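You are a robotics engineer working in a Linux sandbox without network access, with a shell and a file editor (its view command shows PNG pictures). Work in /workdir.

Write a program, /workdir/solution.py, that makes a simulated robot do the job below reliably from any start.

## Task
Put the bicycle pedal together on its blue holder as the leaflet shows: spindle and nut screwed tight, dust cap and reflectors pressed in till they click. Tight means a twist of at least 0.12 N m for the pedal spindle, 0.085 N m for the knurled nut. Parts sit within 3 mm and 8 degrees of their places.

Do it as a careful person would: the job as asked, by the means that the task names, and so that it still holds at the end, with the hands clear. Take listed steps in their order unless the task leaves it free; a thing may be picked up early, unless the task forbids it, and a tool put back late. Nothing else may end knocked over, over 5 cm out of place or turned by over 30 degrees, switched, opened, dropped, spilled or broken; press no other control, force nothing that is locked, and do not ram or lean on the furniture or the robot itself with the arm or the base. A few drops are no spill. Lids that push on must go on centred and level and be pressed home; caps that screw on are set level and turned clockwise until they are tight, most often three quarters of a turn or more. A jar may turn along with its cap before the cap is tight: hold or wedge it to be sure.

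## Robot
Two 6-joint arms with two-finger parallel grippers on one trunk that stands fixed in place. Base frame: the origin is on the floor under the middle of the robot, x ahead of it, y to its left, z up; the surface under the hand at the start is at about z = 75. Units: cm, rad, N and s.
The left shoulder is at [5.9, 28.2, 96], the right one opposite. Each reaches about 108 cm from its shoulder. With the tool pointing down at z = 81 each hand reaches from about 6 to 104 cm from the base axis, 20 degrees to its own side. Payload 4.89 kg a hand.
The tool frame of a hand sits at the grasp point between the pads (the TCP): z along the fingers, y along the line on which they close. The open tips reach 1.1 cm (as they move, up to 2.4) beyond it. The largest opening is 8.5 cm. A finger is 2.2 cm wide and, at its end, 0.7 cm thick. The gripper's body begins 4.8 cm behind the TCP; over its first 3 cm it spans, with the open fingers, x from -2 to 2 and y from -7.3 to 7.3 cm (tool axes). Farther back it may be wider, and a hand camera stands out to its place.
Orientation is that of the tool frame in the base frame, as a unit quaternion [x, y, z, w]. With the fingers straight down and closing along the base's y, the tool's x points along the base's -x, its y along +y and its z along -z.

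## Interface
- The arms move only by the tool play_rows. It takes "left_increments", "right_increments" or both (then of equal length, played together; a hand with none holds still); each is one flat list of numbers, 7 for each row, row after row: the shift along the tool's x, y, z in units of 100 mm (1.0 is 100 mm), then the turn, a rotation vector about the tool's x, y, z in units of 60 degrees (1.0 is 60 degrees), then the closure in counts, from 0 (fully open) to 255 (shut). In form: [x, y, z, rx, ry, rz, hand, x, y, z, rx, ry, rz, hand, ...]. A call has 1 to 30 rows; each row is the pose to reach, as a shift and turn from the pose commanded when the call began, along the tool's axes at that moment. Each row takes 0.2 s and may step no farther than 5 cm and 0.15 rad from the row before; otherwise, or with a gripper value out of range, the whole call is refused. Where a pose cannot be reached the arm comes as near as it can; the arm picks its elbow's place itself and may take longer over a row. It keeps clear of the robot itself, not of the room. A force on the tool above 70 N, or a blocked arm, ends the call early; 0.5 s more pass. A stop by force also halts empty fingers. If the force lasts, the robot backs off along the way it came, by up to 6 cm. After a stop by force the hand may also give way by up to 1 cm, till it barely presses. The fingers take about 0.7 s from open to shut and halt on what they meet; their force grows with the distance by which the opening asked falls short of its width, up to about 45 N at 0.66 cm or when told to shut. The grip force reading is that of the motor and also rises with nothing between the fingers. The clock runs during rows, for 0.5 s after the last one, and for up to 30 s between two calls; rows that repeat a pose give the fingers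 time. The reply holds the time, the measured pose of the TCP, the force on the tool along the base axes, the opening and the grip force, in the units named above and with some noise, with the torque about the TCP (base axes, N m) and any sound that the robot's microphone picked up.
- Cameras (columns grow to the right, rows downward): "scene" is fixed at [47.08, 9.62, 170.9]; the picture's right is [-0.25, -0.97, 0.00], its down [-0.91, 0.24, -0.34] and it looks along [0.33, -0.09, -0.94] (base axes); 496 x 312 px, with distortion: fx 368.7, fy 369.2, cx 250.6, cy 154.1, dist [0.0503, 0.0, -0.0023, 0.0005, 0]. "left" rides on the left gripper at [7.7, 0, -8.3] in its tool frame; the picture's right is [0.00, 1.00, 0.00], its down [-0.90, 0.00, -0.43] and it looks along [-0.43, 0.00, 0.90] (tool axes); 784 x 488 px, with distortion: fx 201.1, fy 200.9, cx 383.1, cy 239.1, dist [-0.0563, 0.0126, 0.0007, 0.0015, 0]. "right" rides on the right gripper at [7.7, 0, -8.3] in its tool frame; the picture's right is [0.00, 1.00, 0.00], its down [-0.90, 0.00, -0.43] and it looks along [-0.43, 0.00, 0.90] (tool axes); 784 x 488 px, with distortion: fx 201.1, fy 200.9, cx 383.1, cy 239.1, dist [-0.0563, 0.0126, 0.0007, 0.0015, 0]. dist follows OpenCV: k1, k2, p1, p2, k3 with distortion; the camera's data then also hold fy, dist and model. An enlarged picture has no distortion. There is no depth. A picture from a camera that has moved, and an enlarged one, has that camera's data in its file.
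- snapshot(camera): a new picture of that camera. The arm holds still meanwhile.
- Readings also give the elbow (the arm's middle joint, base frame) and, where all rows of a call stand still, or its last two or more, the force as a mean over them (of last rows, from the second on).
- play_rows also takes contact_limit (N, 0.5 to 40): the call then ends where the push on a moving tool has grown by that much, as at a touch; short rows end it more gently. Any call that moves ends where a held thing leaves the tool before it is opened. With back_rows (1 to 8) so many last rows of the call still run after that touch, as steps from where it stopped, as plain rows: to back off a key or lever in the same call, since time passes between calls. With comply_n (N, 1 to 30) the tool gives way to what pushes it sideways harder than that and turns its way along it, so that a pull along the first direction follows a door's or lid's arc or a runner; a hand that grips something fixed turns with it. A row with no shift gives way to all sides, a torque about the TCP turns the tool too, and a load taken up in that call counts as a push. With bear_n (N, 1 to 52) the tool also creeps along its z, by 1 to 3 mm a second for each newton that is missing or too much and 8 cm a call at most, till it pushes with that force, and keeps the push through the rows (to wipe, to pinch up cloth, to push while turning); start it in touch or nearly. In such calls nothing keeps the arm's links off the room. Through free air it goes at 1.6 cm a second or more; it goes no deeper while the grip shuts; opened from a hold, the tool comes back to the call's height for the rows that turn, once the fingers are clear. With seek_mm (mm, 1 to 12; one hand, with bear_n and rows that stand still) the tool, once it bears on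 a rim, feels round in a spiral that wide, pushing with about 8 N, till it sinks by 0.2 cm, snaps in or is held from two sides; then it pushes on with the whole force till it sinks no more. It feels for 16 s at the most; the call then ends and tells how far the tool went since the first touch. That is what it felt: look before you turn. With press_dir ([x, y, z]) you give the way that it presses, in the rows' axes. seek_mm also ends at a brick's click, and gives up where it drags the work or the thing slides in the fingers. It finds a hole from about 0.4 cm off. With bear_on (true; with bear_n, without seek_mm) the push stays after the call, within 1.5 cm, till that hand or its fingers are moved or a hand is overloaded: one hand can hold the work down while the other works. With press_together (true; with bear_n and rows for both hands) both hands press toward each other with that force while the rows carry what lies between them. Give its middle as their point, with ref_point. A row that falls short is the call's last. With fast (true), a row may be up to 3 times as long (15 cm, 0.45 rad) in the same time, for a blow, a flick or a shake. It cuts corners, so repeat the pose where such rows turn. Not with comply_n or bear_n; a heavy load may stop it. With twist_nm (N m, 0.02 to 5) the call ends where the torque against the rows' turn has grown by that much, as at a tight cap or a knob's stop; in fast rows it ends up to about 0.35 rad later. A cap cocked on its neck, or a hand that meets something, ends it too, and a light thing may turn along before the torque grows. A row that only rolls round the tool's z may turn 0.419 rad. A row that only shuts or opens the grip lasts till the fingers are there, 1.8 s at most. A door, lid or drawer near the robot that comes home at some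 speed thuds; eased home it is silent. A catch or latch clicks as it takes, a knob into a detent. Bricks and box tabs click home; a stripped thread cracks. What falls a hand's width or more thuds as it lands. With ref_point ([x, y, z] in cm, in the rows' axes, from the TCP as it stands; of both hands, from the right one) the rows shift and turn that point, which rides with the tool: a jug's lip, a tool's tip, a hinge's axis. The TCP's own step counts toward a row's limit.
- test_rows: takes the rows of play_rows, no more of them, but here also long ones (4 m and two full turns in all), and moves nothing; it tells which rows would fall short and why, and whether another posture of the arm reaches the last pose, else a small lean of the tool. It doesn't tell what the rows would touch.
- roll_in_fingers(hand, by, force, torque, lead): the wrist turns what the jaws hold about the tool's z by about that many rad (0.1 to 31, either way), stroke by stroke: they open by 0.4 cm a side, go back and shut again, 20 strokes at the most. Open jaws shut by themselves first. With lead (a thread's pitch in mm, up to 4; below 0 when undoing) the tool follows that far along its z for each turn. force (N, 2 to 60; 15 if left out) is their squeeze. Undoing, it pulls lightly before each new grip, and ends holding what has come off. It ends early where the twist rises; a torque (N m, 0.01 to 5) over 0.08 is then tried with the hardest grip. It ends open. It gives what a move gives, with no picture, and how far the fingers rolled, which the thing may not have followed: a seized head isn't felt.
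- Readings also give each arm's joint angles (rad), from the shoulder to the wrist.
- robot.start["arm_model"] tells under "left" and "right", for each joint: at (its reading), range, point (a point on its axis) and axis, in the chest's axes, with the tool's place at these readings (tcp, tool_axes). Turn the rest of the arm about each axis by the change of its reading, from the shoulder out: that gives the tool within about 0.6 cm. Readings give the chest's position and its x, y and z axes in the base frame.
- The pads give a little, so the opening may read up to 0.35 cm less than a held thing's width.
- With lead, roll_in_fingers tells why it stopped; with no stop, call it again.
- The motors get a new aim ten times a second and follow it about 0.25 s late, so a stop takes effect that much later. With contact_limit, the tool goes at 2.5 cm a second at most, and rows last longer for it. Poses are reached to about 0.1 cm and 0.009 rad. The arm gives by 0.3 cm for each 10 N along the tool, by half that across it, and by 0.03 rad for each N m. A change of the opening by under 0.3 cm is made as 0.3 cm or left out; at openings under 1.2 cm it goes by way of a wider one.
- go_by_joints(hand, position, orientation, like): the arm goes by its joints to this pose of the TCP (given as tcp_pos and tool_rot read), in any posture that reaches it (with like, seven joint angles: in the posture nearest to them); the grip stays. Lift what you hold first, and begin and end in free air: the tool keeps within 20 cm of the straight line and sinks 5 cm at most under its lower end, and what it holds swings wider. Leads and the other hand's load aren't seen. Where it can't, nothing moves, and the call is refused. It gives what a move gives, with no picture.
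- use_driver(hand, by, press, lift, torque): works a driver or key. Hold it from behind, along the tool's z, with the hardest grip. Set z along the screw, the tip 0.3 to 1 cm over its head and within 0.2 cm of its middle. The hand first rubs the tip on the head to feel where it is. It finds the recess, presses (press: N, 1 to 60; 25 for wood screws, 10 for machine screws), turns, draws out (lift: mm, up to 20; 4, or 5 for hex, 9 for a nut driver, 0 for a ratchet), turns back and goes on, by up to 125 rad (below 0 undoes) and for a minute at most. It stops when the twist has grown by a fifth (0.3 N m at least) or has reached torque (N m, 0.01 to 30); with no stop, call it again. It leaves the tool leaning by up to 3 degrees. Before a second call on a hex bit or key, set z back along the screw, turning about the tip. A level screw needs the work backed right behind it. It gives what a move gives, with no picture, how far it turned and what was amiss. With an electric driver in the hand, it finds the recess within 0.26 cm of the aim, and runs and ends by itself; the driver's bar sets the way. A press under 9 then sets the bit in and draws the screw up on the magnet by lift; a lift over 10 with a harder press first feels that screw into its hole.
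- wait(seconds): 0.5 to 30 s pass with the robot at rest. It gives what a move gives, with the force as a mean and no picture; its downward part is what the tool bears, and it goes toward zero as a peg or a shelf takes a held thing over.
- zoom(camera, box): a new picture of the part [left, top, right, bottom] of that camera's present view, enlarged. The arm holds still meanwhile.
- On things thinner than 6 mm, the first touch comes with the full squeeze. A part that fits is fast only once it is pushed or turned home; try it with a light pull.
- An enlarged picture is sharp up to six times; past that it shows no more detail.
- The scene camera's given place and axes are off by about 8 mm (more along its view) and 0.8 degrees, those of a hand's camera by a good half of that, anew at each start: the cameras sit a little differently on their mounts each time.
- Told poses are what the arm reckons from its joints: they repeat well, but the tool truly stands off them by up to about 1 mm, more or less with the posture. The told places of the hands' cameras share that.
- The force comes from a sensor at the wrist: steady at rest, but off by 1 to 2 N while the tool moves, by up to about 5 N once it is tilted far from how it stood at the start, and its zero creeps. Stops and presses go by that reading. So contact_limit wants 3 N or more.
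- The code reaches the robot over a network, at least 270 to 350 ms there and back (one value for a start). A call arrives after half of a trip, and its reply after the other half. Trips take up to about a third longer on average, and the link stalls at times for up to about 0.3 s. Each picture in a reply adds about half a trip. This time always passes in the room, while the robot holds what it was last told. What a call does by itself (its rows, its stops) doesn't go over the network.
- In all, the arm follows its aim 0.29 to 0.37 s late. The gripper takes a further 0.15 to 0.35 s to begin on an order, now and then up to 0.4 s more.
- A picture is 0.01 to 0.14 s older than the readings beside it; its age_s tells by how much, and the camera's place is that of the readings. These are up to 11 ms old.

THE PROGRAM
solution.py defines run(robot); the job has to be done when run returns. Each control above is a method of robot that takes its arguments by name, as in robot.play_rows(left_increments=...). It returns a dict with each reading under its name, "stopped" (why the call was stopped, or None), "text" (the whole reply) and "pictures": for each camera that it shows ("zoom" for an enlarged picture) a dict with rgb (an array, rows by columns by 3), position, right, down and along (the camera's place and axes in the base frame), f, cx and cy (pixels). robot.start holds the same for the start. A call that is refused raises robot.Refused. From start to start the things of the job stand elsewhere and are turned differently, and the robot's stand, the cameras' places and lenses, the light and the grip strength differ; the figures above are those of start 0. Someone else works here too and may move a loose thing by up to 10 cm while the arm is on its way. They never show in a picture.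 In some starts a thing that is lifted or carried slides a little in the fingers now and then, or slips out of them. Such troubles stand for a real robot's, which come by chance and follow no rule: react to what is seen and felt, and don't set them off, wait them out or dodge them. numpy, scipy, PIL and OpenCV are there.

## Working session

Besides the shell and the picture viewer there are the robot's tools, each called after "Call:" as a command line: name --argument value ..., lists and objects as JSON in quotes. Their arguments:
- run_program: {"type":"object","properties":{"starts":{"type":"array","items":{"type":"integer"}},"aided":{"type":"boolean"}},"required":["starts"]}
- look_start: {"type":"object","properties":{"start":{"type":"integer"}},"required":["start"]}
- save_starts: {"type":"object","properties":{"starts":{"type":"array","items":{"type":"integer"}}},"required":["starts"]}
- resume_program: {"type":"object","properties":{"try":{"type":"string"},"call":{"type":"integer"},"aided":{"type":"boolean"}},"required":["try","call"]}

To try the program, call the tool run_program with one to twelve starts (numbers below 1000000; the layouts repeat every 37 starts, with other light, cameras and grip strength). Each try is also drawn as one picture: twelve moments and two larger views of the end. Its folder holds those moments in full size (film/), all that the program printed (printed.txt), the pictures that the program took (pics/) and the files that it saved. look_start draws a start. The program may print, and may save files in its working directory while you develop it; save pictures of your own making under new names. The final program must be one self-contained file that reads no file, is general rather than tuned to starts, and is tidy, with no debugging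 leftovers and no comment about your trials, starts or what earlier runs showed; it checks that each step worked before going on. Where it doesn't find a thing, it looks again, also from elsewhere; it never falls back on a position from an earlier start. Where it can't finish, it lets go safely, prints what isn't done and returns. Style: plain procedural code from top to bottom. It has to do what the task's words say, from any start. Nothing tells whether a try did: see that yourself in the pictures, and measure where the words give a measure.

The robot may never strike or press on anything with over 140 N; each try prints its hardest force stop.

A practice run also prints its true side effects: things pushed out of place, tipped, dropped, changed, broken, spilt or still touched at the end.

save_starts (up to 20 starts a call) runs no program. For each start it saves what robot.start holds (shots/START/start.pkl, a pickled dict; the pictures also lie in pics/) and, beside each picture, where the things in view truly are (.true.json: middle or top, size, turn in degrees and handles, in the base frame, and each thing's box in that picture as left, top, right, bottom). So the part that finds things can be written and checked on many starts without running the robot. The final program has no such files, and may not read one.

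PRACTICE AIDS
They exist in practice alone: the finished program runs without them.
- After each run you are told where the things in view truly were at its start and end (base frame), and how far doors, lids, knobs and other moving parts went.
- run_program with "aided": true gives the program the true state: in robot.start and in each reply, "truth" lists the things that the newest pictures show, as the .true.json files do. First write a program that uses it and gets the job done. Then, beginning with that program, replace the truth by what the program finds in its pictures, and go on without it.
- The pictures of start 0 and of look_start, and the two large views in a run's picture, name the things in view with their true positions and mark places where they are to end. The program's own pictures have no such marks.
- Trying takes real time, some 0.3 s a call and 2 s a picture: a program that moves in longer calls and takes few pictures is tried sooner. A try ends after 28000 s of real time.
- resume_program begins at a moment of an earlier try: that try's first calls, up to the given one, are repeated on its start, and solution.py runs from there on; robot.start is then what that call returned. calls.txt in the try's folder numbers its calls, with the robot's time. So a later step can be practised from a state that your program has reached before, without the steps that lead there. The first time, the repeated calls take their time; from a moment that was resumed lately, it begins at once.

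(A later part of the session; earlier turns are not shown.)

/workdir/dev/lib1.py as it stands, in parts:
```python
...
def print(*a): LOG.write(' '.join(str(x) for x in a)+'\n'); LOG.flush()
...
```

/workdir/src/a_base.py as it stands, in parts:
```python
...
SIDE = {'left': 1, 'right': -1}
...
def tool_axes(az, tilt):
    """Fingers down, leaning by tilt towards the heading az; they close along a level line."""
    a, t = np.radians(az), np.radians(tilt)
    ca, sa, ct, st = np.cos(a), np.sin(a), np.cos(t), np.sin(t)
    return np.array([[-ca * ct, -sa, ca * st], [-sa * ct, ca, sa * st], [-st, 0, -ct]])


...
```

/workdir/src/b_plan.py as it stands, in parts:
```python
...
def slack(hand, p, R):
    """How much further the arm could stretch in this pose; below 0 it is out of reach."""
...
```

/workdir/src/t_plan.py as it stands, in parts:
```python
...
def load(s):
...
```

View /workdir/pics/m.png

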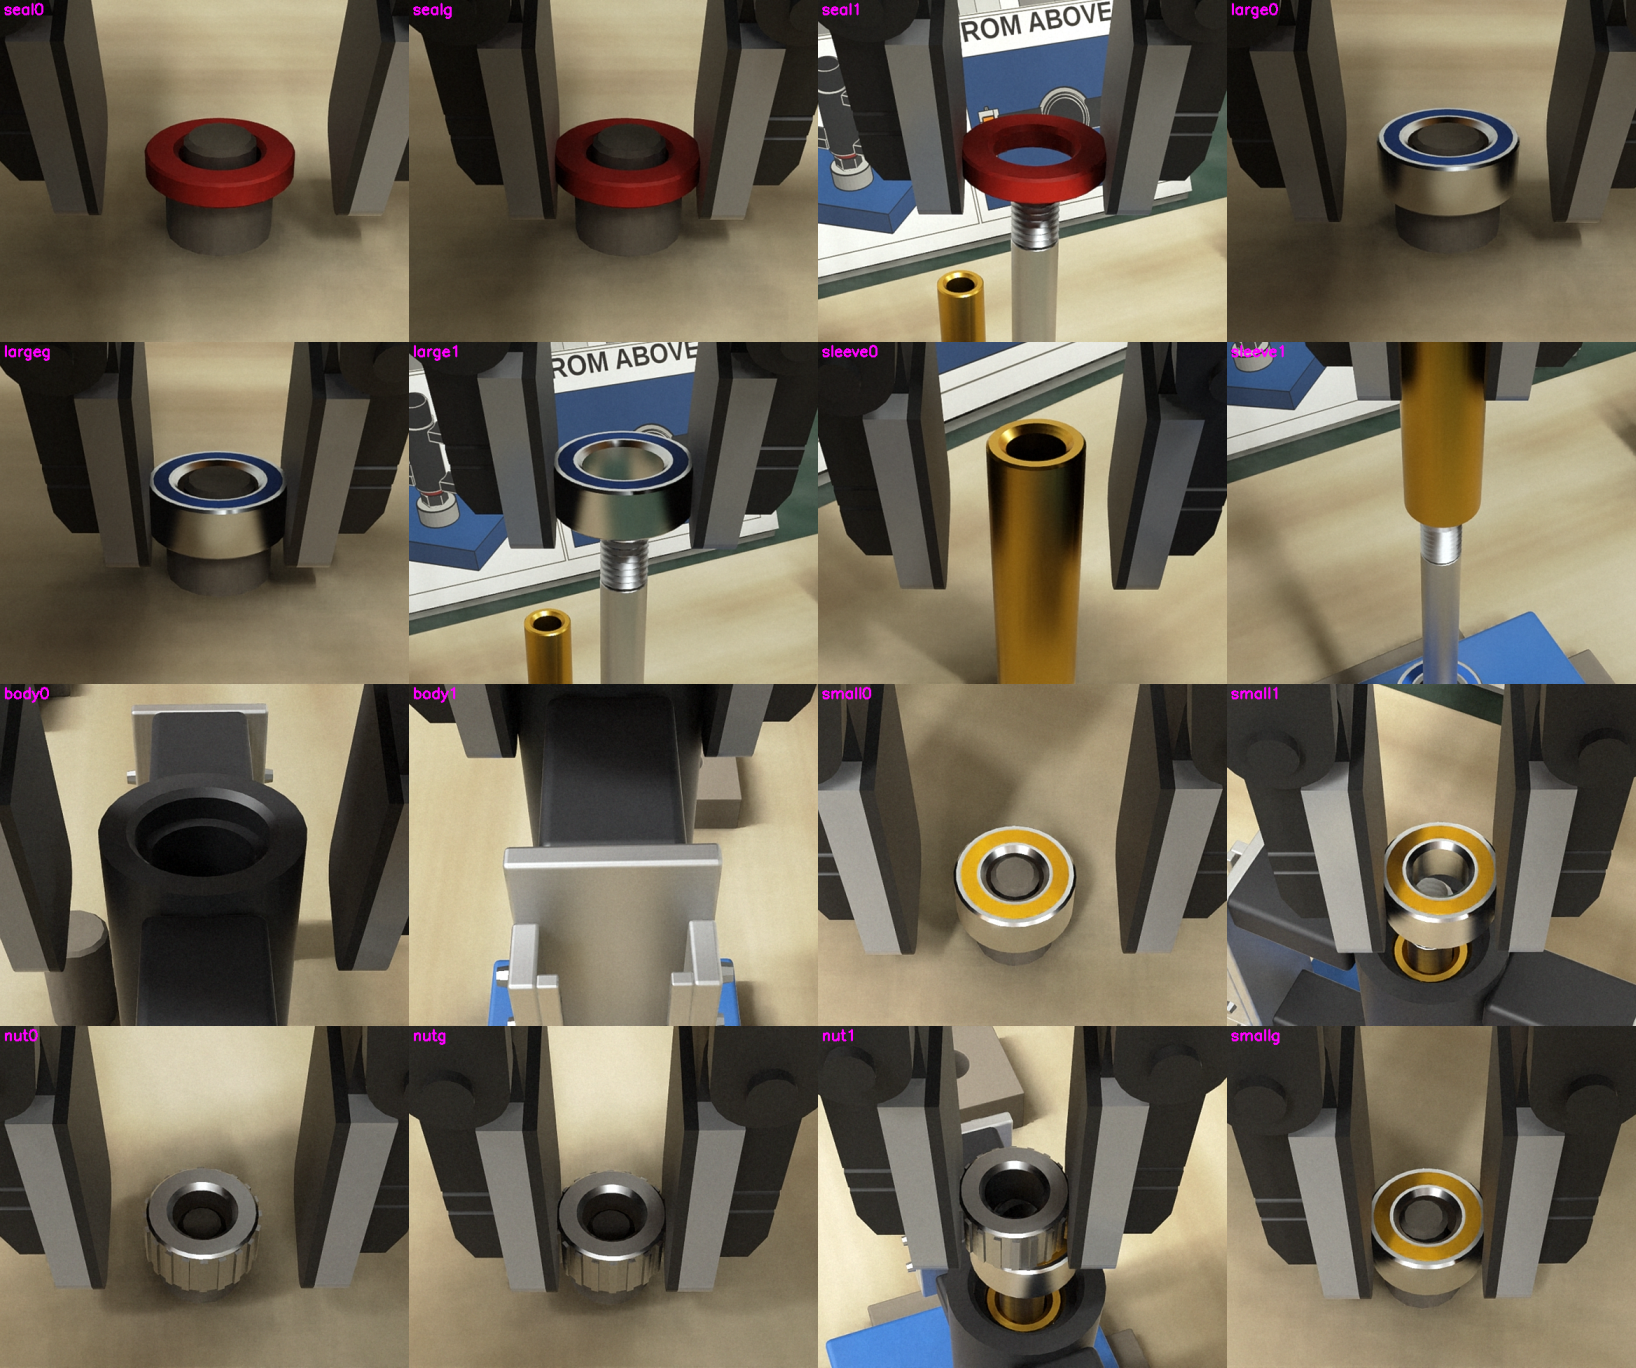

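```bash
cd /workdir/dev; for f in e5 e6 e9 e10 e12 e13 e14; do echo "## $f"; cat $f.py; done | cut -c1-220 | head -190
```

```text
## e5
def at(h,G,R,zg,**kw): return move(h,np.array(G,float)-R[:,2]*zg,R,**kw)
def transfer(h,name,src,w,zg,Rs,Rd,H,ztop,zend,obs,lim=4):
    src=np.array(src,float); H=np.array(H,float)
    at(h,[*S['cmd'][h][0][:2],92],S['cmd'][h][1],zg)
    at(h,[*src[:2],91],Rs,zg,grip=counts(w+1.2))
    at(h,src,Rs,zg,tag='at '+name)
    zoom_at(h,src,6,name+'0')
    still(h,255,tag='grip')
    at(h,[*src[:2],ztop+0.7],Rs,zg,step=3,tag='lift')
    at(h,[*H[:2],ztop+0.7],Rd,zg,tag='over')
    zoom_at(h,[*H[:2],89.5],6,name+'1')
    at(h,[*H[:2],zend],Rd,zg,step=0.5,contact_limit=lim,tag='down')
    zoom_at(obs,[*H[:2],82 if zend<86 else 87],6,name+'2')
def release(h,name,w,obs,z=82):
    still(h,counts(w+1.0),tag='open')
    p,R=S['cmd'][h]
    move(h,[*p[:2],93])
    zoom_at(obs,[84,4,z],6,name+'3')
    tr(name)
def run(robot):
    init(robot)
    h='left'; o=np.array([-0.05,0.08,0.05]); H=np.array([84,4,0])+o
    still(h,counts(2.0))
    move(h,[84,4,94]); move(h,[80,10,94],ori(0,0))
    zoom_at('right',[84,4,81],6,'sp_lo'); zoom_at('right',[84,4,87],6,'sp_hi')
    transfer(h,'seal',[78,26,77.4]+o,2.3,1.9,ori(0,25),ori(-25,25),H,89.4,80.5,'right')
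    release(h,'seal',2.3,'right')
    transfer(h,'large',[87,33,77.4]+o,2.2,1.9,ori(0,25),ori(-25,25),H,89.6,81,'right')
    release(h,'large',2.2,'right')
    transfer(h,'sleeve',[92.5,2.4,80.2]+o,1.4,1.2,ori(-40,15),ori(-25,15),H,93.2,85,'right')
    release(h,'sleeve',1.4,'right',85)
    zoom_at(h,[84,4,88],6,'sleeve4')
    move(h,[80,22,93],ori(-60,20),grip=0)
    h='right'; o=np.array([-0.08,0.03,0.08]); H=np.array([84,4,0])+o
    move(h,[80,-14,94],ori(0,0))
    zoom_at('left',[84,-14,102],2.5,'g1')
    move(h,[80,-14,94],ori(-60,0),grip=counts(3))
    zoom_at('left',[84,-14,102],2.5,'g2')
    move(h,[80,-14,94],ori(30,0))
    zoom_at('left',[84,-14,102],2.5,'g3')
    transfer(h,'body',[92.3,-15.6,81.3]+o,2.8,1.4,ori(86,15),ori(90,15),H,94.5,85,'left')
    release(h,'body',2.8,'left',85)
    transfer(h,'small',[78,-9,77.4]+o,1.8,2.0,ori(25,10),ori(25,10),H,89.6,86,'left')
    release(h,'small',1.8,'left',87)
    zoom_at(h,[84,4,88],6,'small4')
    transfer(h,'nut',[78,-17,77.25]+o,1.7,2.1,ori(70,10),ori(70,10),H,89.6,86,'left')
    tr('nut,body,small')
## e6
def run(robot):
    init(robot)
    h='left'
    P=np.array([83,5,96.]); R=ori(-25,15)
    move(h,P,R,tag='a')
    still(h,tag='s'); still(h,tag='s')
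    for ax in range(3):
        out=[]
        for d in [.02,.02,.02,.02,.05,.05,-.02,-.02,-.02,-.02,-.05,-.05,-.05,.05]:
            P[ax]+=d; move(h,P,R); out.append(np.round((pose(h)[0]-[83,5,96])*10,1))
        print('axis',ax); print(np.array(out).T)
    out=[]
    for k in range(8):
        P[2]-=0.6; move(h,P,R,step=0.3); out.append(np.r_[np.round((pose(h)[0]-P)*10,1),np.degrees(Rot.from_matrix(pose(h)[1]@R.T).as_rotvec()).round(1)])
    print('descent'); print(np.array(out).T)
    move(h,[66,22,96],ori(-80,75))
    for nm,az,g in (('a',10,0),('b',100,counts(3)),('c',10,counts(3)),('d',10,255)):
        move('right',[69,-4,90],ori(az,0),grip=g,hold=4)
        pic=zoom_at(h,[69,-4,96],2.6,'grip'+nm)
        pickle.dump((pic,pose('right')),open('grip'+nm+'.pkl','wb'))
    move(h,[60,30,100],ori(0,0))
    h='right'
    move(h,[88,-33,90],ori(0,0),grip=0); move(h,[90,-31,83],ori(90,20))
    zoom_at(h,[90,-26,80],4,'reflback')
    move(h,[88,-33,90],ori(0,0)); move(h,[93,-3,92],ori(0,60))
    call('snapshot',camera='right')
    zoom_at(h,[106,-3,80],3,'leaf1'); zoom_at(h,[106,7,80],5,'leaf2'); zoom_at(h,[106,-6,80],5,'leaf3')
    print([t for t in call('snapshot',camera='right')['truth'] if 'leaf' in t['name']])
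## e9
def run(robot):
    init(robot)
    h='left'
    R=ori(-25,25); S['cmd'][h]=(pose(h)[0],R)
    G=lambda: S['cmd'][h][0]+S['cmd'][h][1][:,2]*1.9
    twist(h,G(),[0,0,0,4,8,4,0,-4,-8,-4,0,4,8,4,0,-4,-8,-4,0,0,0],bear_n=8); print(part_z(h,1.9)); tr('large')
    twist(h,G(),[0,0,0,4,8,4,0,-4,-8,-4,0,4,8,4,0,-4,-8,-4,0,0,0],bear_n=12); print(part_z(h,1.9)); tr('large')
    for k in range(8):
        dz(h,0.12,hold=2,tag='up'); print(part_z(h,1.9))
    at(h,[83.95,4.08,83.2],R,1.9,tag='set'); tr('large')
    still(h,counts(3.2)); tr('large')
    still(h,n=10); tr('large')
    release(h,'large',2.2,'right')
## e10
def run(robot):
    init(robot)
    h='left'; o=np.array([-0.05,0.08,0.05]); H=np.array([84.07,4.07,0])+o
    fetch(h,'sleeve',[92.5,2.4,80.2]+o,1.4,1.2,ori(-40,15),ori(-25,15),H,93.2)
    lower(h,1.2,85.8,6)
    release(h,'sleeve',1.4,'right',85)
    move(h,[80,22,93],ori(-60,20),grip=0)
    h='right'; o=np.array([-0.08,0.04,0.08]); H=np.array([84.07,4.07,0])+o
    move(h,[80,-14,94],ori(0,0))
    fetch(h,'body',[92.3,-15.6,81.3]+o,2.8,1.4,ori(86,15),ori(90,15),H,94.5)
    lower(h,1.4,86,6)
    for n in (10,20,30): press(h,n,rows=8); print(part(h,1.4)); tr('body')
    release(h,'body',2.8,'left',85)
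    fetch(h,'small',[78,-9,77.4]+o,1.8,2.1,ori(45,10),ori(45,10),H,89.6)
    lower(h,2.1,87.6,6)
    for n in (10,15,20,25,30): press(h,n,rows=8); print(part(h,2.1)); tr('small')
    release(h,'small',1.8,'left',87)
    zoom_at(h,[84,4,88],6,'small4')
    fetch(h,'nut',[78,-17,77.25]+o,1.7,2.1,ori(70,10),ori(70,10),H,89.6)
    lower(h,2.1,87.6,5,0.3)
    zoom_at('left',[84,4,88],6,'nut2')
    tr('nut,body,small'); tr('large,sleeve,seal')
## e12
def spin(h,H,z,az,zg):
    """back to azimuth az by the long way"""
    R=pose(h)[1]; a0=S['az']
    n=int(np.ceil(abs(az-a0)/20)); twist(h,part(h,zg),list(np.linspace(0,az-a0,n+1)[1:]),tag=None); S['az']=az
    at(h,[*H[:2],z],ori(az,0),zg,tag='back')
def run(robot):
    init(robot)
    move('right',[70,-50,98],ori(60,20),grip=0)
    h='left'; o=np.array([-0.05,0.08,0.05]); H=np.array([84.12,4.1,0])+o
    fetch(h,'nut',[78,-17,77.3]+o,1.7,2.0,ori(-35,8),ori(-35,8),H,89.6)
    move('right',[80,-17,89],ori(70,30),grip=0)
    lower(h,2.0,87.6,5,0.3)
    zoom_at('right',[84,4,88],6,'nut2'); tr('nut')
    press(h,4); tr('nut')
    twist(h,part(h,2.0),list(range(-5,-51,-5)),bear_n=4); print(part(h,2.0)); tr('nut')
    zoom_at('right',[84,4,88],6,'nut3')
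    still(h,counts(2.6),tag='open'); tr('nut')
    zoom_at('right',[84,4,88],6,'nut4')
    z=part(h,2.0)[2]; S['az']=-85
    at(h,[*H[:2],z],ori(-85,0),2.0)
    for k in range(9):
        spin(h,H,z,100,2.0)
        still(h,255,tag='grip')
        r=twist(h,part(h,2.0),list(range(-20,-241,-20)),rise=[-0.125*a/360 for a in range(20,241,20)],twist_nm=0.12); tr('nut,spindle')
        S['az']=-140; print(r['left_joint angles'])
        z=part(h,2.0)[2]
        if r['stopped']: break
        still(h,counts(2.6))
    zoom_at('right',[84,4,88],6,'nut5')
## e13
def run(robot):
    init(robot)
    h='left'
    still(h,counts(2.6),n=3,tag='open'); tr('nut,spindle')
    p,R=pose(h); move(h,p,ori(60,0),turn=0.14); move(h,p+[0,0,-0.1],ori(90,0)); still(h,n=3,tag='zero')
    still(h,255,n=3,tag='grip')
    for k in range(30):
        r=twist(h,part(h,2.0),[-3,-6,-6,-6]); 
        if k%3==2: tr('nut,spindle,holder')
    still(h,counts(2.6),n=3,tag='open'); tr('nut,spindle,holder')
## e14
def run(robot):
    init(robot)
    h='left'; o=np.array([-0.05,0.08,0.05]); H=np.array([84.1,4.1,0])+o
    dz(h,3); move(h,R=ori(75,0),grip=counts(4)); at(h,[*H[:2],86.4],ori(75,0),1.8,tag='hub')
    still(h,255,tag='grip'); twist(h,part(h,1.8),[5,10,15]); tr('body,spindle,nut'); still(h,counts(4)); dz(h,5)
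    move(h,[80,22,95],ori(0,0)); move(h,[81,24,91],ori(-75,30),grip=0)
    h='right'; o=np.array([-0.08,0.04,0.08]); H=np.array([84.1,4.1,0])+o
    fetch(h,'cap',[75.7,-31.9,77.5]+o,2.6,1.8,ori(45,10),ori(45,10),H,90.5)
    lower(h,1.8,88.5,5,0.3); tr('cap')
    zoom_at('left',[84,4,88],6,'cap5')
    for n in (10,15): press(h,n,rows=8); print(part(h,1.8)); tr('cap')
    release(h,'cap',2.6,'left',88)
    R=ori(45,10)
    at(h,[*H[:2],91.5],R,2.4,1.0,grip=255,hold=3)
    r=dz(h,-3,step=0.5,contact_limit=5,tag='down')
    for n in (10,20,30,40): press(h,n,rows=8); tr('cap')
    zoom_at('left',[84,4,88],6,'cap6')
    dz(h,6); tr('cap,body')
    zoom_at('left',[84,4,88],6,'cap7')
    fetch(h,'refl',[87.5,-26,80.9]+o,0.6,1.8,ori(0,15),ori(0,15),H+[0,-4.45,0],92.3)
    zoom_at(h,[84.1,-0.4,87],6,'refl4')
    zoom_at('left',[84,0,88],6,'refl5'); tr('refl,body')
```

```bash
cd /workdir/src; python3 t_plan.py | cut -c1-200; python3 - <<'E'
exec(open('a_base.py').read()+open('b_plan.py').read())
for H in [(84,4),(84,-1),(84,-6),(89,9),(89,4),(89,-1),(89,-6),(94,4)]:
    print(H,[[round(slack(h,np.r_[H,z],tool_axes(0,0)),1) for z in (88,91,94)] for h in SIDE])
import pickle
pic=pickle.load(open('../runs/011_start0/seal0.pkl','rb'))[0]
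print({k:v for k,v in pic.items() if k!='rgb'})
print(pickle.load(open('../runs/011_start0/seal0.pkl','rb'))[1])
E
grep -h "tw\|stroke\|engage" ../runs/016_start0/log.txt | cut -c1-230 | head -30
```

```text
0 [84.  4.] spi:l0/0>0 sea:l25/0>0 lar:l20/0>0 sle:l15/-30>-30 bod:r10/66>70 sma:l0/0>0 nut:r6/0>0 cap:r6/0>0 ref:r3/0>0 ref:r15/0>0 1.1
1 [89.  9.] spi:l3/0>0 sea:l25/-40>-40 lar:l20/0>0 sle:l3/0>-10 bod:r25/56>60 sma:l3/-20>-20 nut:l10/-30>-30 cap:l3/0>0 ref:r20/0>0 ref:r35/0>0 1.1
2 [84.  4.] spi:l0/0>0 sea:l25/0>0 lar:l20/0>0 sle:l25/-40>-40 bod:r50/78>60 sma:l0/0>0 nut:r6/0>0 cap:l0/0>0 ref:r3/0>0 ref:r15/0>0 1.2
3 [84.  4.] spi:l0/0>0 sea:l25/0>0 lar:l20/0>0 sle:r25/20>20 bod:r45/37>60 sma:l0/0>0 nut:r6/0>0 cap:r6/0>0 ref:r3/0>0 ref:r15/0>0 1.2
4 [84.  4.] spi:l0/0>0 sea:l25/0>0 lar:l20/0>0 sle:l6/0>0 bod:l30/-40>-100 sma:l0/0>0 nut:r6/0>0 cap:l0/0>0 ref:r3/0>0 ref:r15/0>0 0.8
5 [84.  9.] spi:l0/0>0 sea:l25/0>0 lar:l20/0>0 sle:l15/-20>-20 bod:l25/-20>-90 sma:l0/0>0 nut:l3/-20>-20 cap:l0/0>0 ref:r10/0>0 ref:r20/0>0 0.8
6 [84. -6.] spi:l6/0>-30 sea:l25/0>0 lar:l20/0>0 sle:r0/0>0 bod:l20/10>-90 sma:r0/0>0 nut:r0/0>0 cap:r0/0>0 ref:r0/0>0 ref:r3/0>0 0.7
7 [84.  9.] spi:l0/0>0 sea:l25/0>0 lar:l20/0>0 sle:l6/-10>-10 bod:r20/36>80 sma:l0/0>0 nut:l3/-20>-20 cap:l0/0>0 ref:r10/0>0 ref:r20/0>0 0.7
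8 [84.  4.] spi:l0/0>0 sea:l25/0>0 lar:l20/0>0 sle:l0/0>0 bod:r20/64>60 sma:l0/0>0 nut:r6/0>0 cap:r6/0>0 ref:r3/0>0 ref:r15/0>0 0.8
9 [84.  4.] spi:l0/0>0 sea:l25/0>0 lar:l20/0>0 sle:l0/0>0 bod:r20/-44>100 sma:l0/0>0 nut:r6/0>0 cap:r6/0>0 ref:r3/0>0 ref:r15/0>0 0.8
10 [84.  4.] spi:l0/0>0 sea:l25/0>0 lar:l20/0>0 sle:l15/-10>-10 bod:l15/-1>60 sma:l0/0>0 nut:r6/0>0 cap:l0/0>0 ref:r3/0>0 ref:r15/0>0 0.8
11 [84. -1.] spi:l3/0>0 sea:l25/0>0 lar:l20/0>0 sle:r20/20>20 bod:r0/31>90 sma:r0/0>0 nut:r0/0>0 cap:r0/0>0 ref:r0/0>0 ref:r6/0>0 0.9
12 [84.  4.] spi:l0/0>0 sea:l25/0>0 lar:l20/0>0 sle:l30/-10>-10 bod:l10/10>-80 sma:l0/0>0 nut:r6/0>0 cap:r6/0>0 ref:r3/0>0 ref:r15/0>0 1.0
13 [84. -1.] spi:l3/0>0 sea:l25/0>0 lar:l20/0>0 sle:l10/0>0 bod:r15/29>90 sma:r0/0>0 nut:r0/0>0 cap:r0/0>0 ref:r0/0>0 ref:r6/0>0 0.8
14 [84.  4.] spi:l0/0>0 sea:l25/0>0 lar:l20/0>0 sle:l15/-10>-10 bod:l40/-46>-80 sma:l0/0>0 nut:r6/0>0 cap:l0/0>0 ref:r3/0>0 ref:r15/0>0 1.0
15 [84.  9.] spi:l0/0>0 sea:l25/0>0 lar:l20/0>0 sle:l0/0>0 bod:l10/-63>-70 sma:l0/0>0 nut:l3/-20>-20 cap:l0/0>0 ref:r10/0>0 ref:r20/0>0 0.7
16 [89.  9.] spi:l3/0>0 sea:l25/0>0 lar:l20/0>0 sle:l10/0>0 bod:r30/-22>70 sma:l3/-20>-20 nut:l10/-30>-30 cap:l3/0>0 ref:r20/0>0 ref:r35/0>0 1.1
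17 [84.  4.] spi:l0/0>0 sea:l25/0>0 lar:l20/0>0 sle:l15/0>0 bod:r20/1>90 sma:l0/0>0 nut:r6/0>0 cap:r6/0>0 ref:r3/0>0 ref:r15/0>0 0.9
18 [84. -1.] spi:l3/0>0 sea:l25/0>0 lar:l20/0>0 sle:l10/0>0 bod:r0/-56>-90 sma:r0/0>0 nut:r0/0>0 cap:r0/0>0 ref:r0/0>0 ref:r6/0>0 0.7
19 [89.  4.] spi:l6/0>-20 sea:l25/0>0 lar:l20/0>0 sle:l10/0>0 bod:r25/-15>80 sma:l10/-10>-10 nut:r15/0>10 cap:r15/0>10 ref:r15/0>0 ref:r25/0>0 1.4
(84, 4) [[np.float64(3.4), np.float64(2.7), np.float64(1.9)], [np.float64(-0.4), np.float64(-1.0), np.float64(-1.8)]]
(84, -1) [[np.float64(1.1), np.float64(0.4), np.float64(-0.3)], [np.float64(2.0), np.float64(1.4), np.float64(0.6)]]
(84, -6) [[np.float64(-1.4), np.float64(-2.1), np.float64(-2.8)], [np.float64(4.2), np.float64(3.5), np.float64(2.7)]]
(89, 9) [[np.float64(0.8), np.float64(0.2), np.float64(-0.6)], [np.float64(-7.2), np.float64(-7.8), np.float64(-8.5)]]
(89, 4) [[np.float64(-1.1), np.float64(-1.8), np.float64(-2.5)], [np.float64(-4.7), np.float64(-5.3), np.float64(-6.0)]]
(89, -1) [[np.float64(-3.3), np.float64(-3.9), np.float64(-4.6)], [np.float64(-2.4), np.float64(-3.0), np.float64(-3.8)]]
(89, -6) [[np.float64(-5.7), np.float64(-6.3), np.float64(-7.0)], [np.float64(-0.3), np.float64(-1.0), np.float64(-1.7)]]
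(94, 4) [[np.float64(-5.6), np.float64(-6.3), np.float64(-7.0)], [np.float64(-9.1), np.float64(-9.7), np.float64(-10.3)]]
{'position': array([66.68, 26.09, 83.52]), 'right': array([ 0.0017,  1.    , -0.0019]), 'down': array([6.338e-01, 4.000e-04, 7.735e-01]), 'along': array([ 0.7734, -0.0025, -0.6338]), 'f': 1193.7, 'cx': 387.3, 'cy': 0.5, 'age_s': 0.048}
(array([77.18, 26.02, 79.2 ]), array([[-0.90578863, -0.00151851,  0.4237271 ],
       [-0.00238679,  0.999996  , -0.00151851],
       [-0.4237231 , -0.00238679, -0.90578863]]))
#19 t=459.8 twist p=[84.08  4.37 91.42] az=-84.8 tilt=7.9 side=-0.6 F=[ 0.1 -3.5  4.5] M=[0.03 0.14 0.03] w=1.72 g=44.7 []
#29 t=475.1 twist p=[84.02  4.07 91.45] az=-140.0 tilt=0.3 side=0.1 F=[-0.4 -3.   1.4] M=[-0.04 -0.01  0.01] w=1.72 g=45.2 []
#35 t=487.0 twist p=[84.02  4.07 91.33] az=-140.1 tilt=0.3 side=-0.1 F=[-0.7 -3.6  0.8] M=[ 0.05 -0.03  0.01] w=1.72 g=45.2 []
#41 t=499.0 twist p=[84.09  4.12 91.3 ] az=-140.1 tilt=0.4 side=-0.2 F=[-0.7 -3.2  1.3] M=[ 0.   -0.03  0.01] w=1.72 g=45.3 []
#47 t=511.0 twist p=[84.06  4.1  91.3 ] az=-140.2 tilt=0.3 side=-0.3 F=[ 0.  -3.4  1.9] M=[-0.04  0.07  0.  ] w=1.72 g=44.6 []
#53 t=523.0 twist p=[84.03  4.08 91.22] az=-140.4 tilt=0.2 side=-0.1 F=[-2.1 -2.8  0.9] M=[0.02 0.11 0.01] w=1.72 g=44.9 []
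#59 t=534.6 twist p=[84.02  4.09 91.12] az=-140.2 tilt=0.3 side=0.1 F=[-0.1 -3.4  0.8] M=[ 0.04  0.02 -0.01] w=1.72 g=45.4 []
#65 t=546.2 twist p=[84.    4.11 91.13] az=-140.1 tilt=0.7 side=0.3 F=[-0.3 -3.3  1. ] M=[-0.08  0.04  0.01] w=1.72 g=44.8 []
#71 t=558.2 twist p=[84.05  4.09 91.11] az=-140.0 tilt=0.3 side=-0.3 F=[-0.6 -3.   3.8] M=[0.1  0.02 0.01] w=1.72 g=44.9 []
#77 t=569.9 twist p=[84.07  4.15 90.96] az=-86.3 tilt=0.4 side=0.4 F=[-1.1  1.1  0.6] M=[ 0.08 -0.07 -0.09] w=1.72 g=45.0 ['stopped in row 12 (left hand): the torque grew by the amount asked; the com']
```

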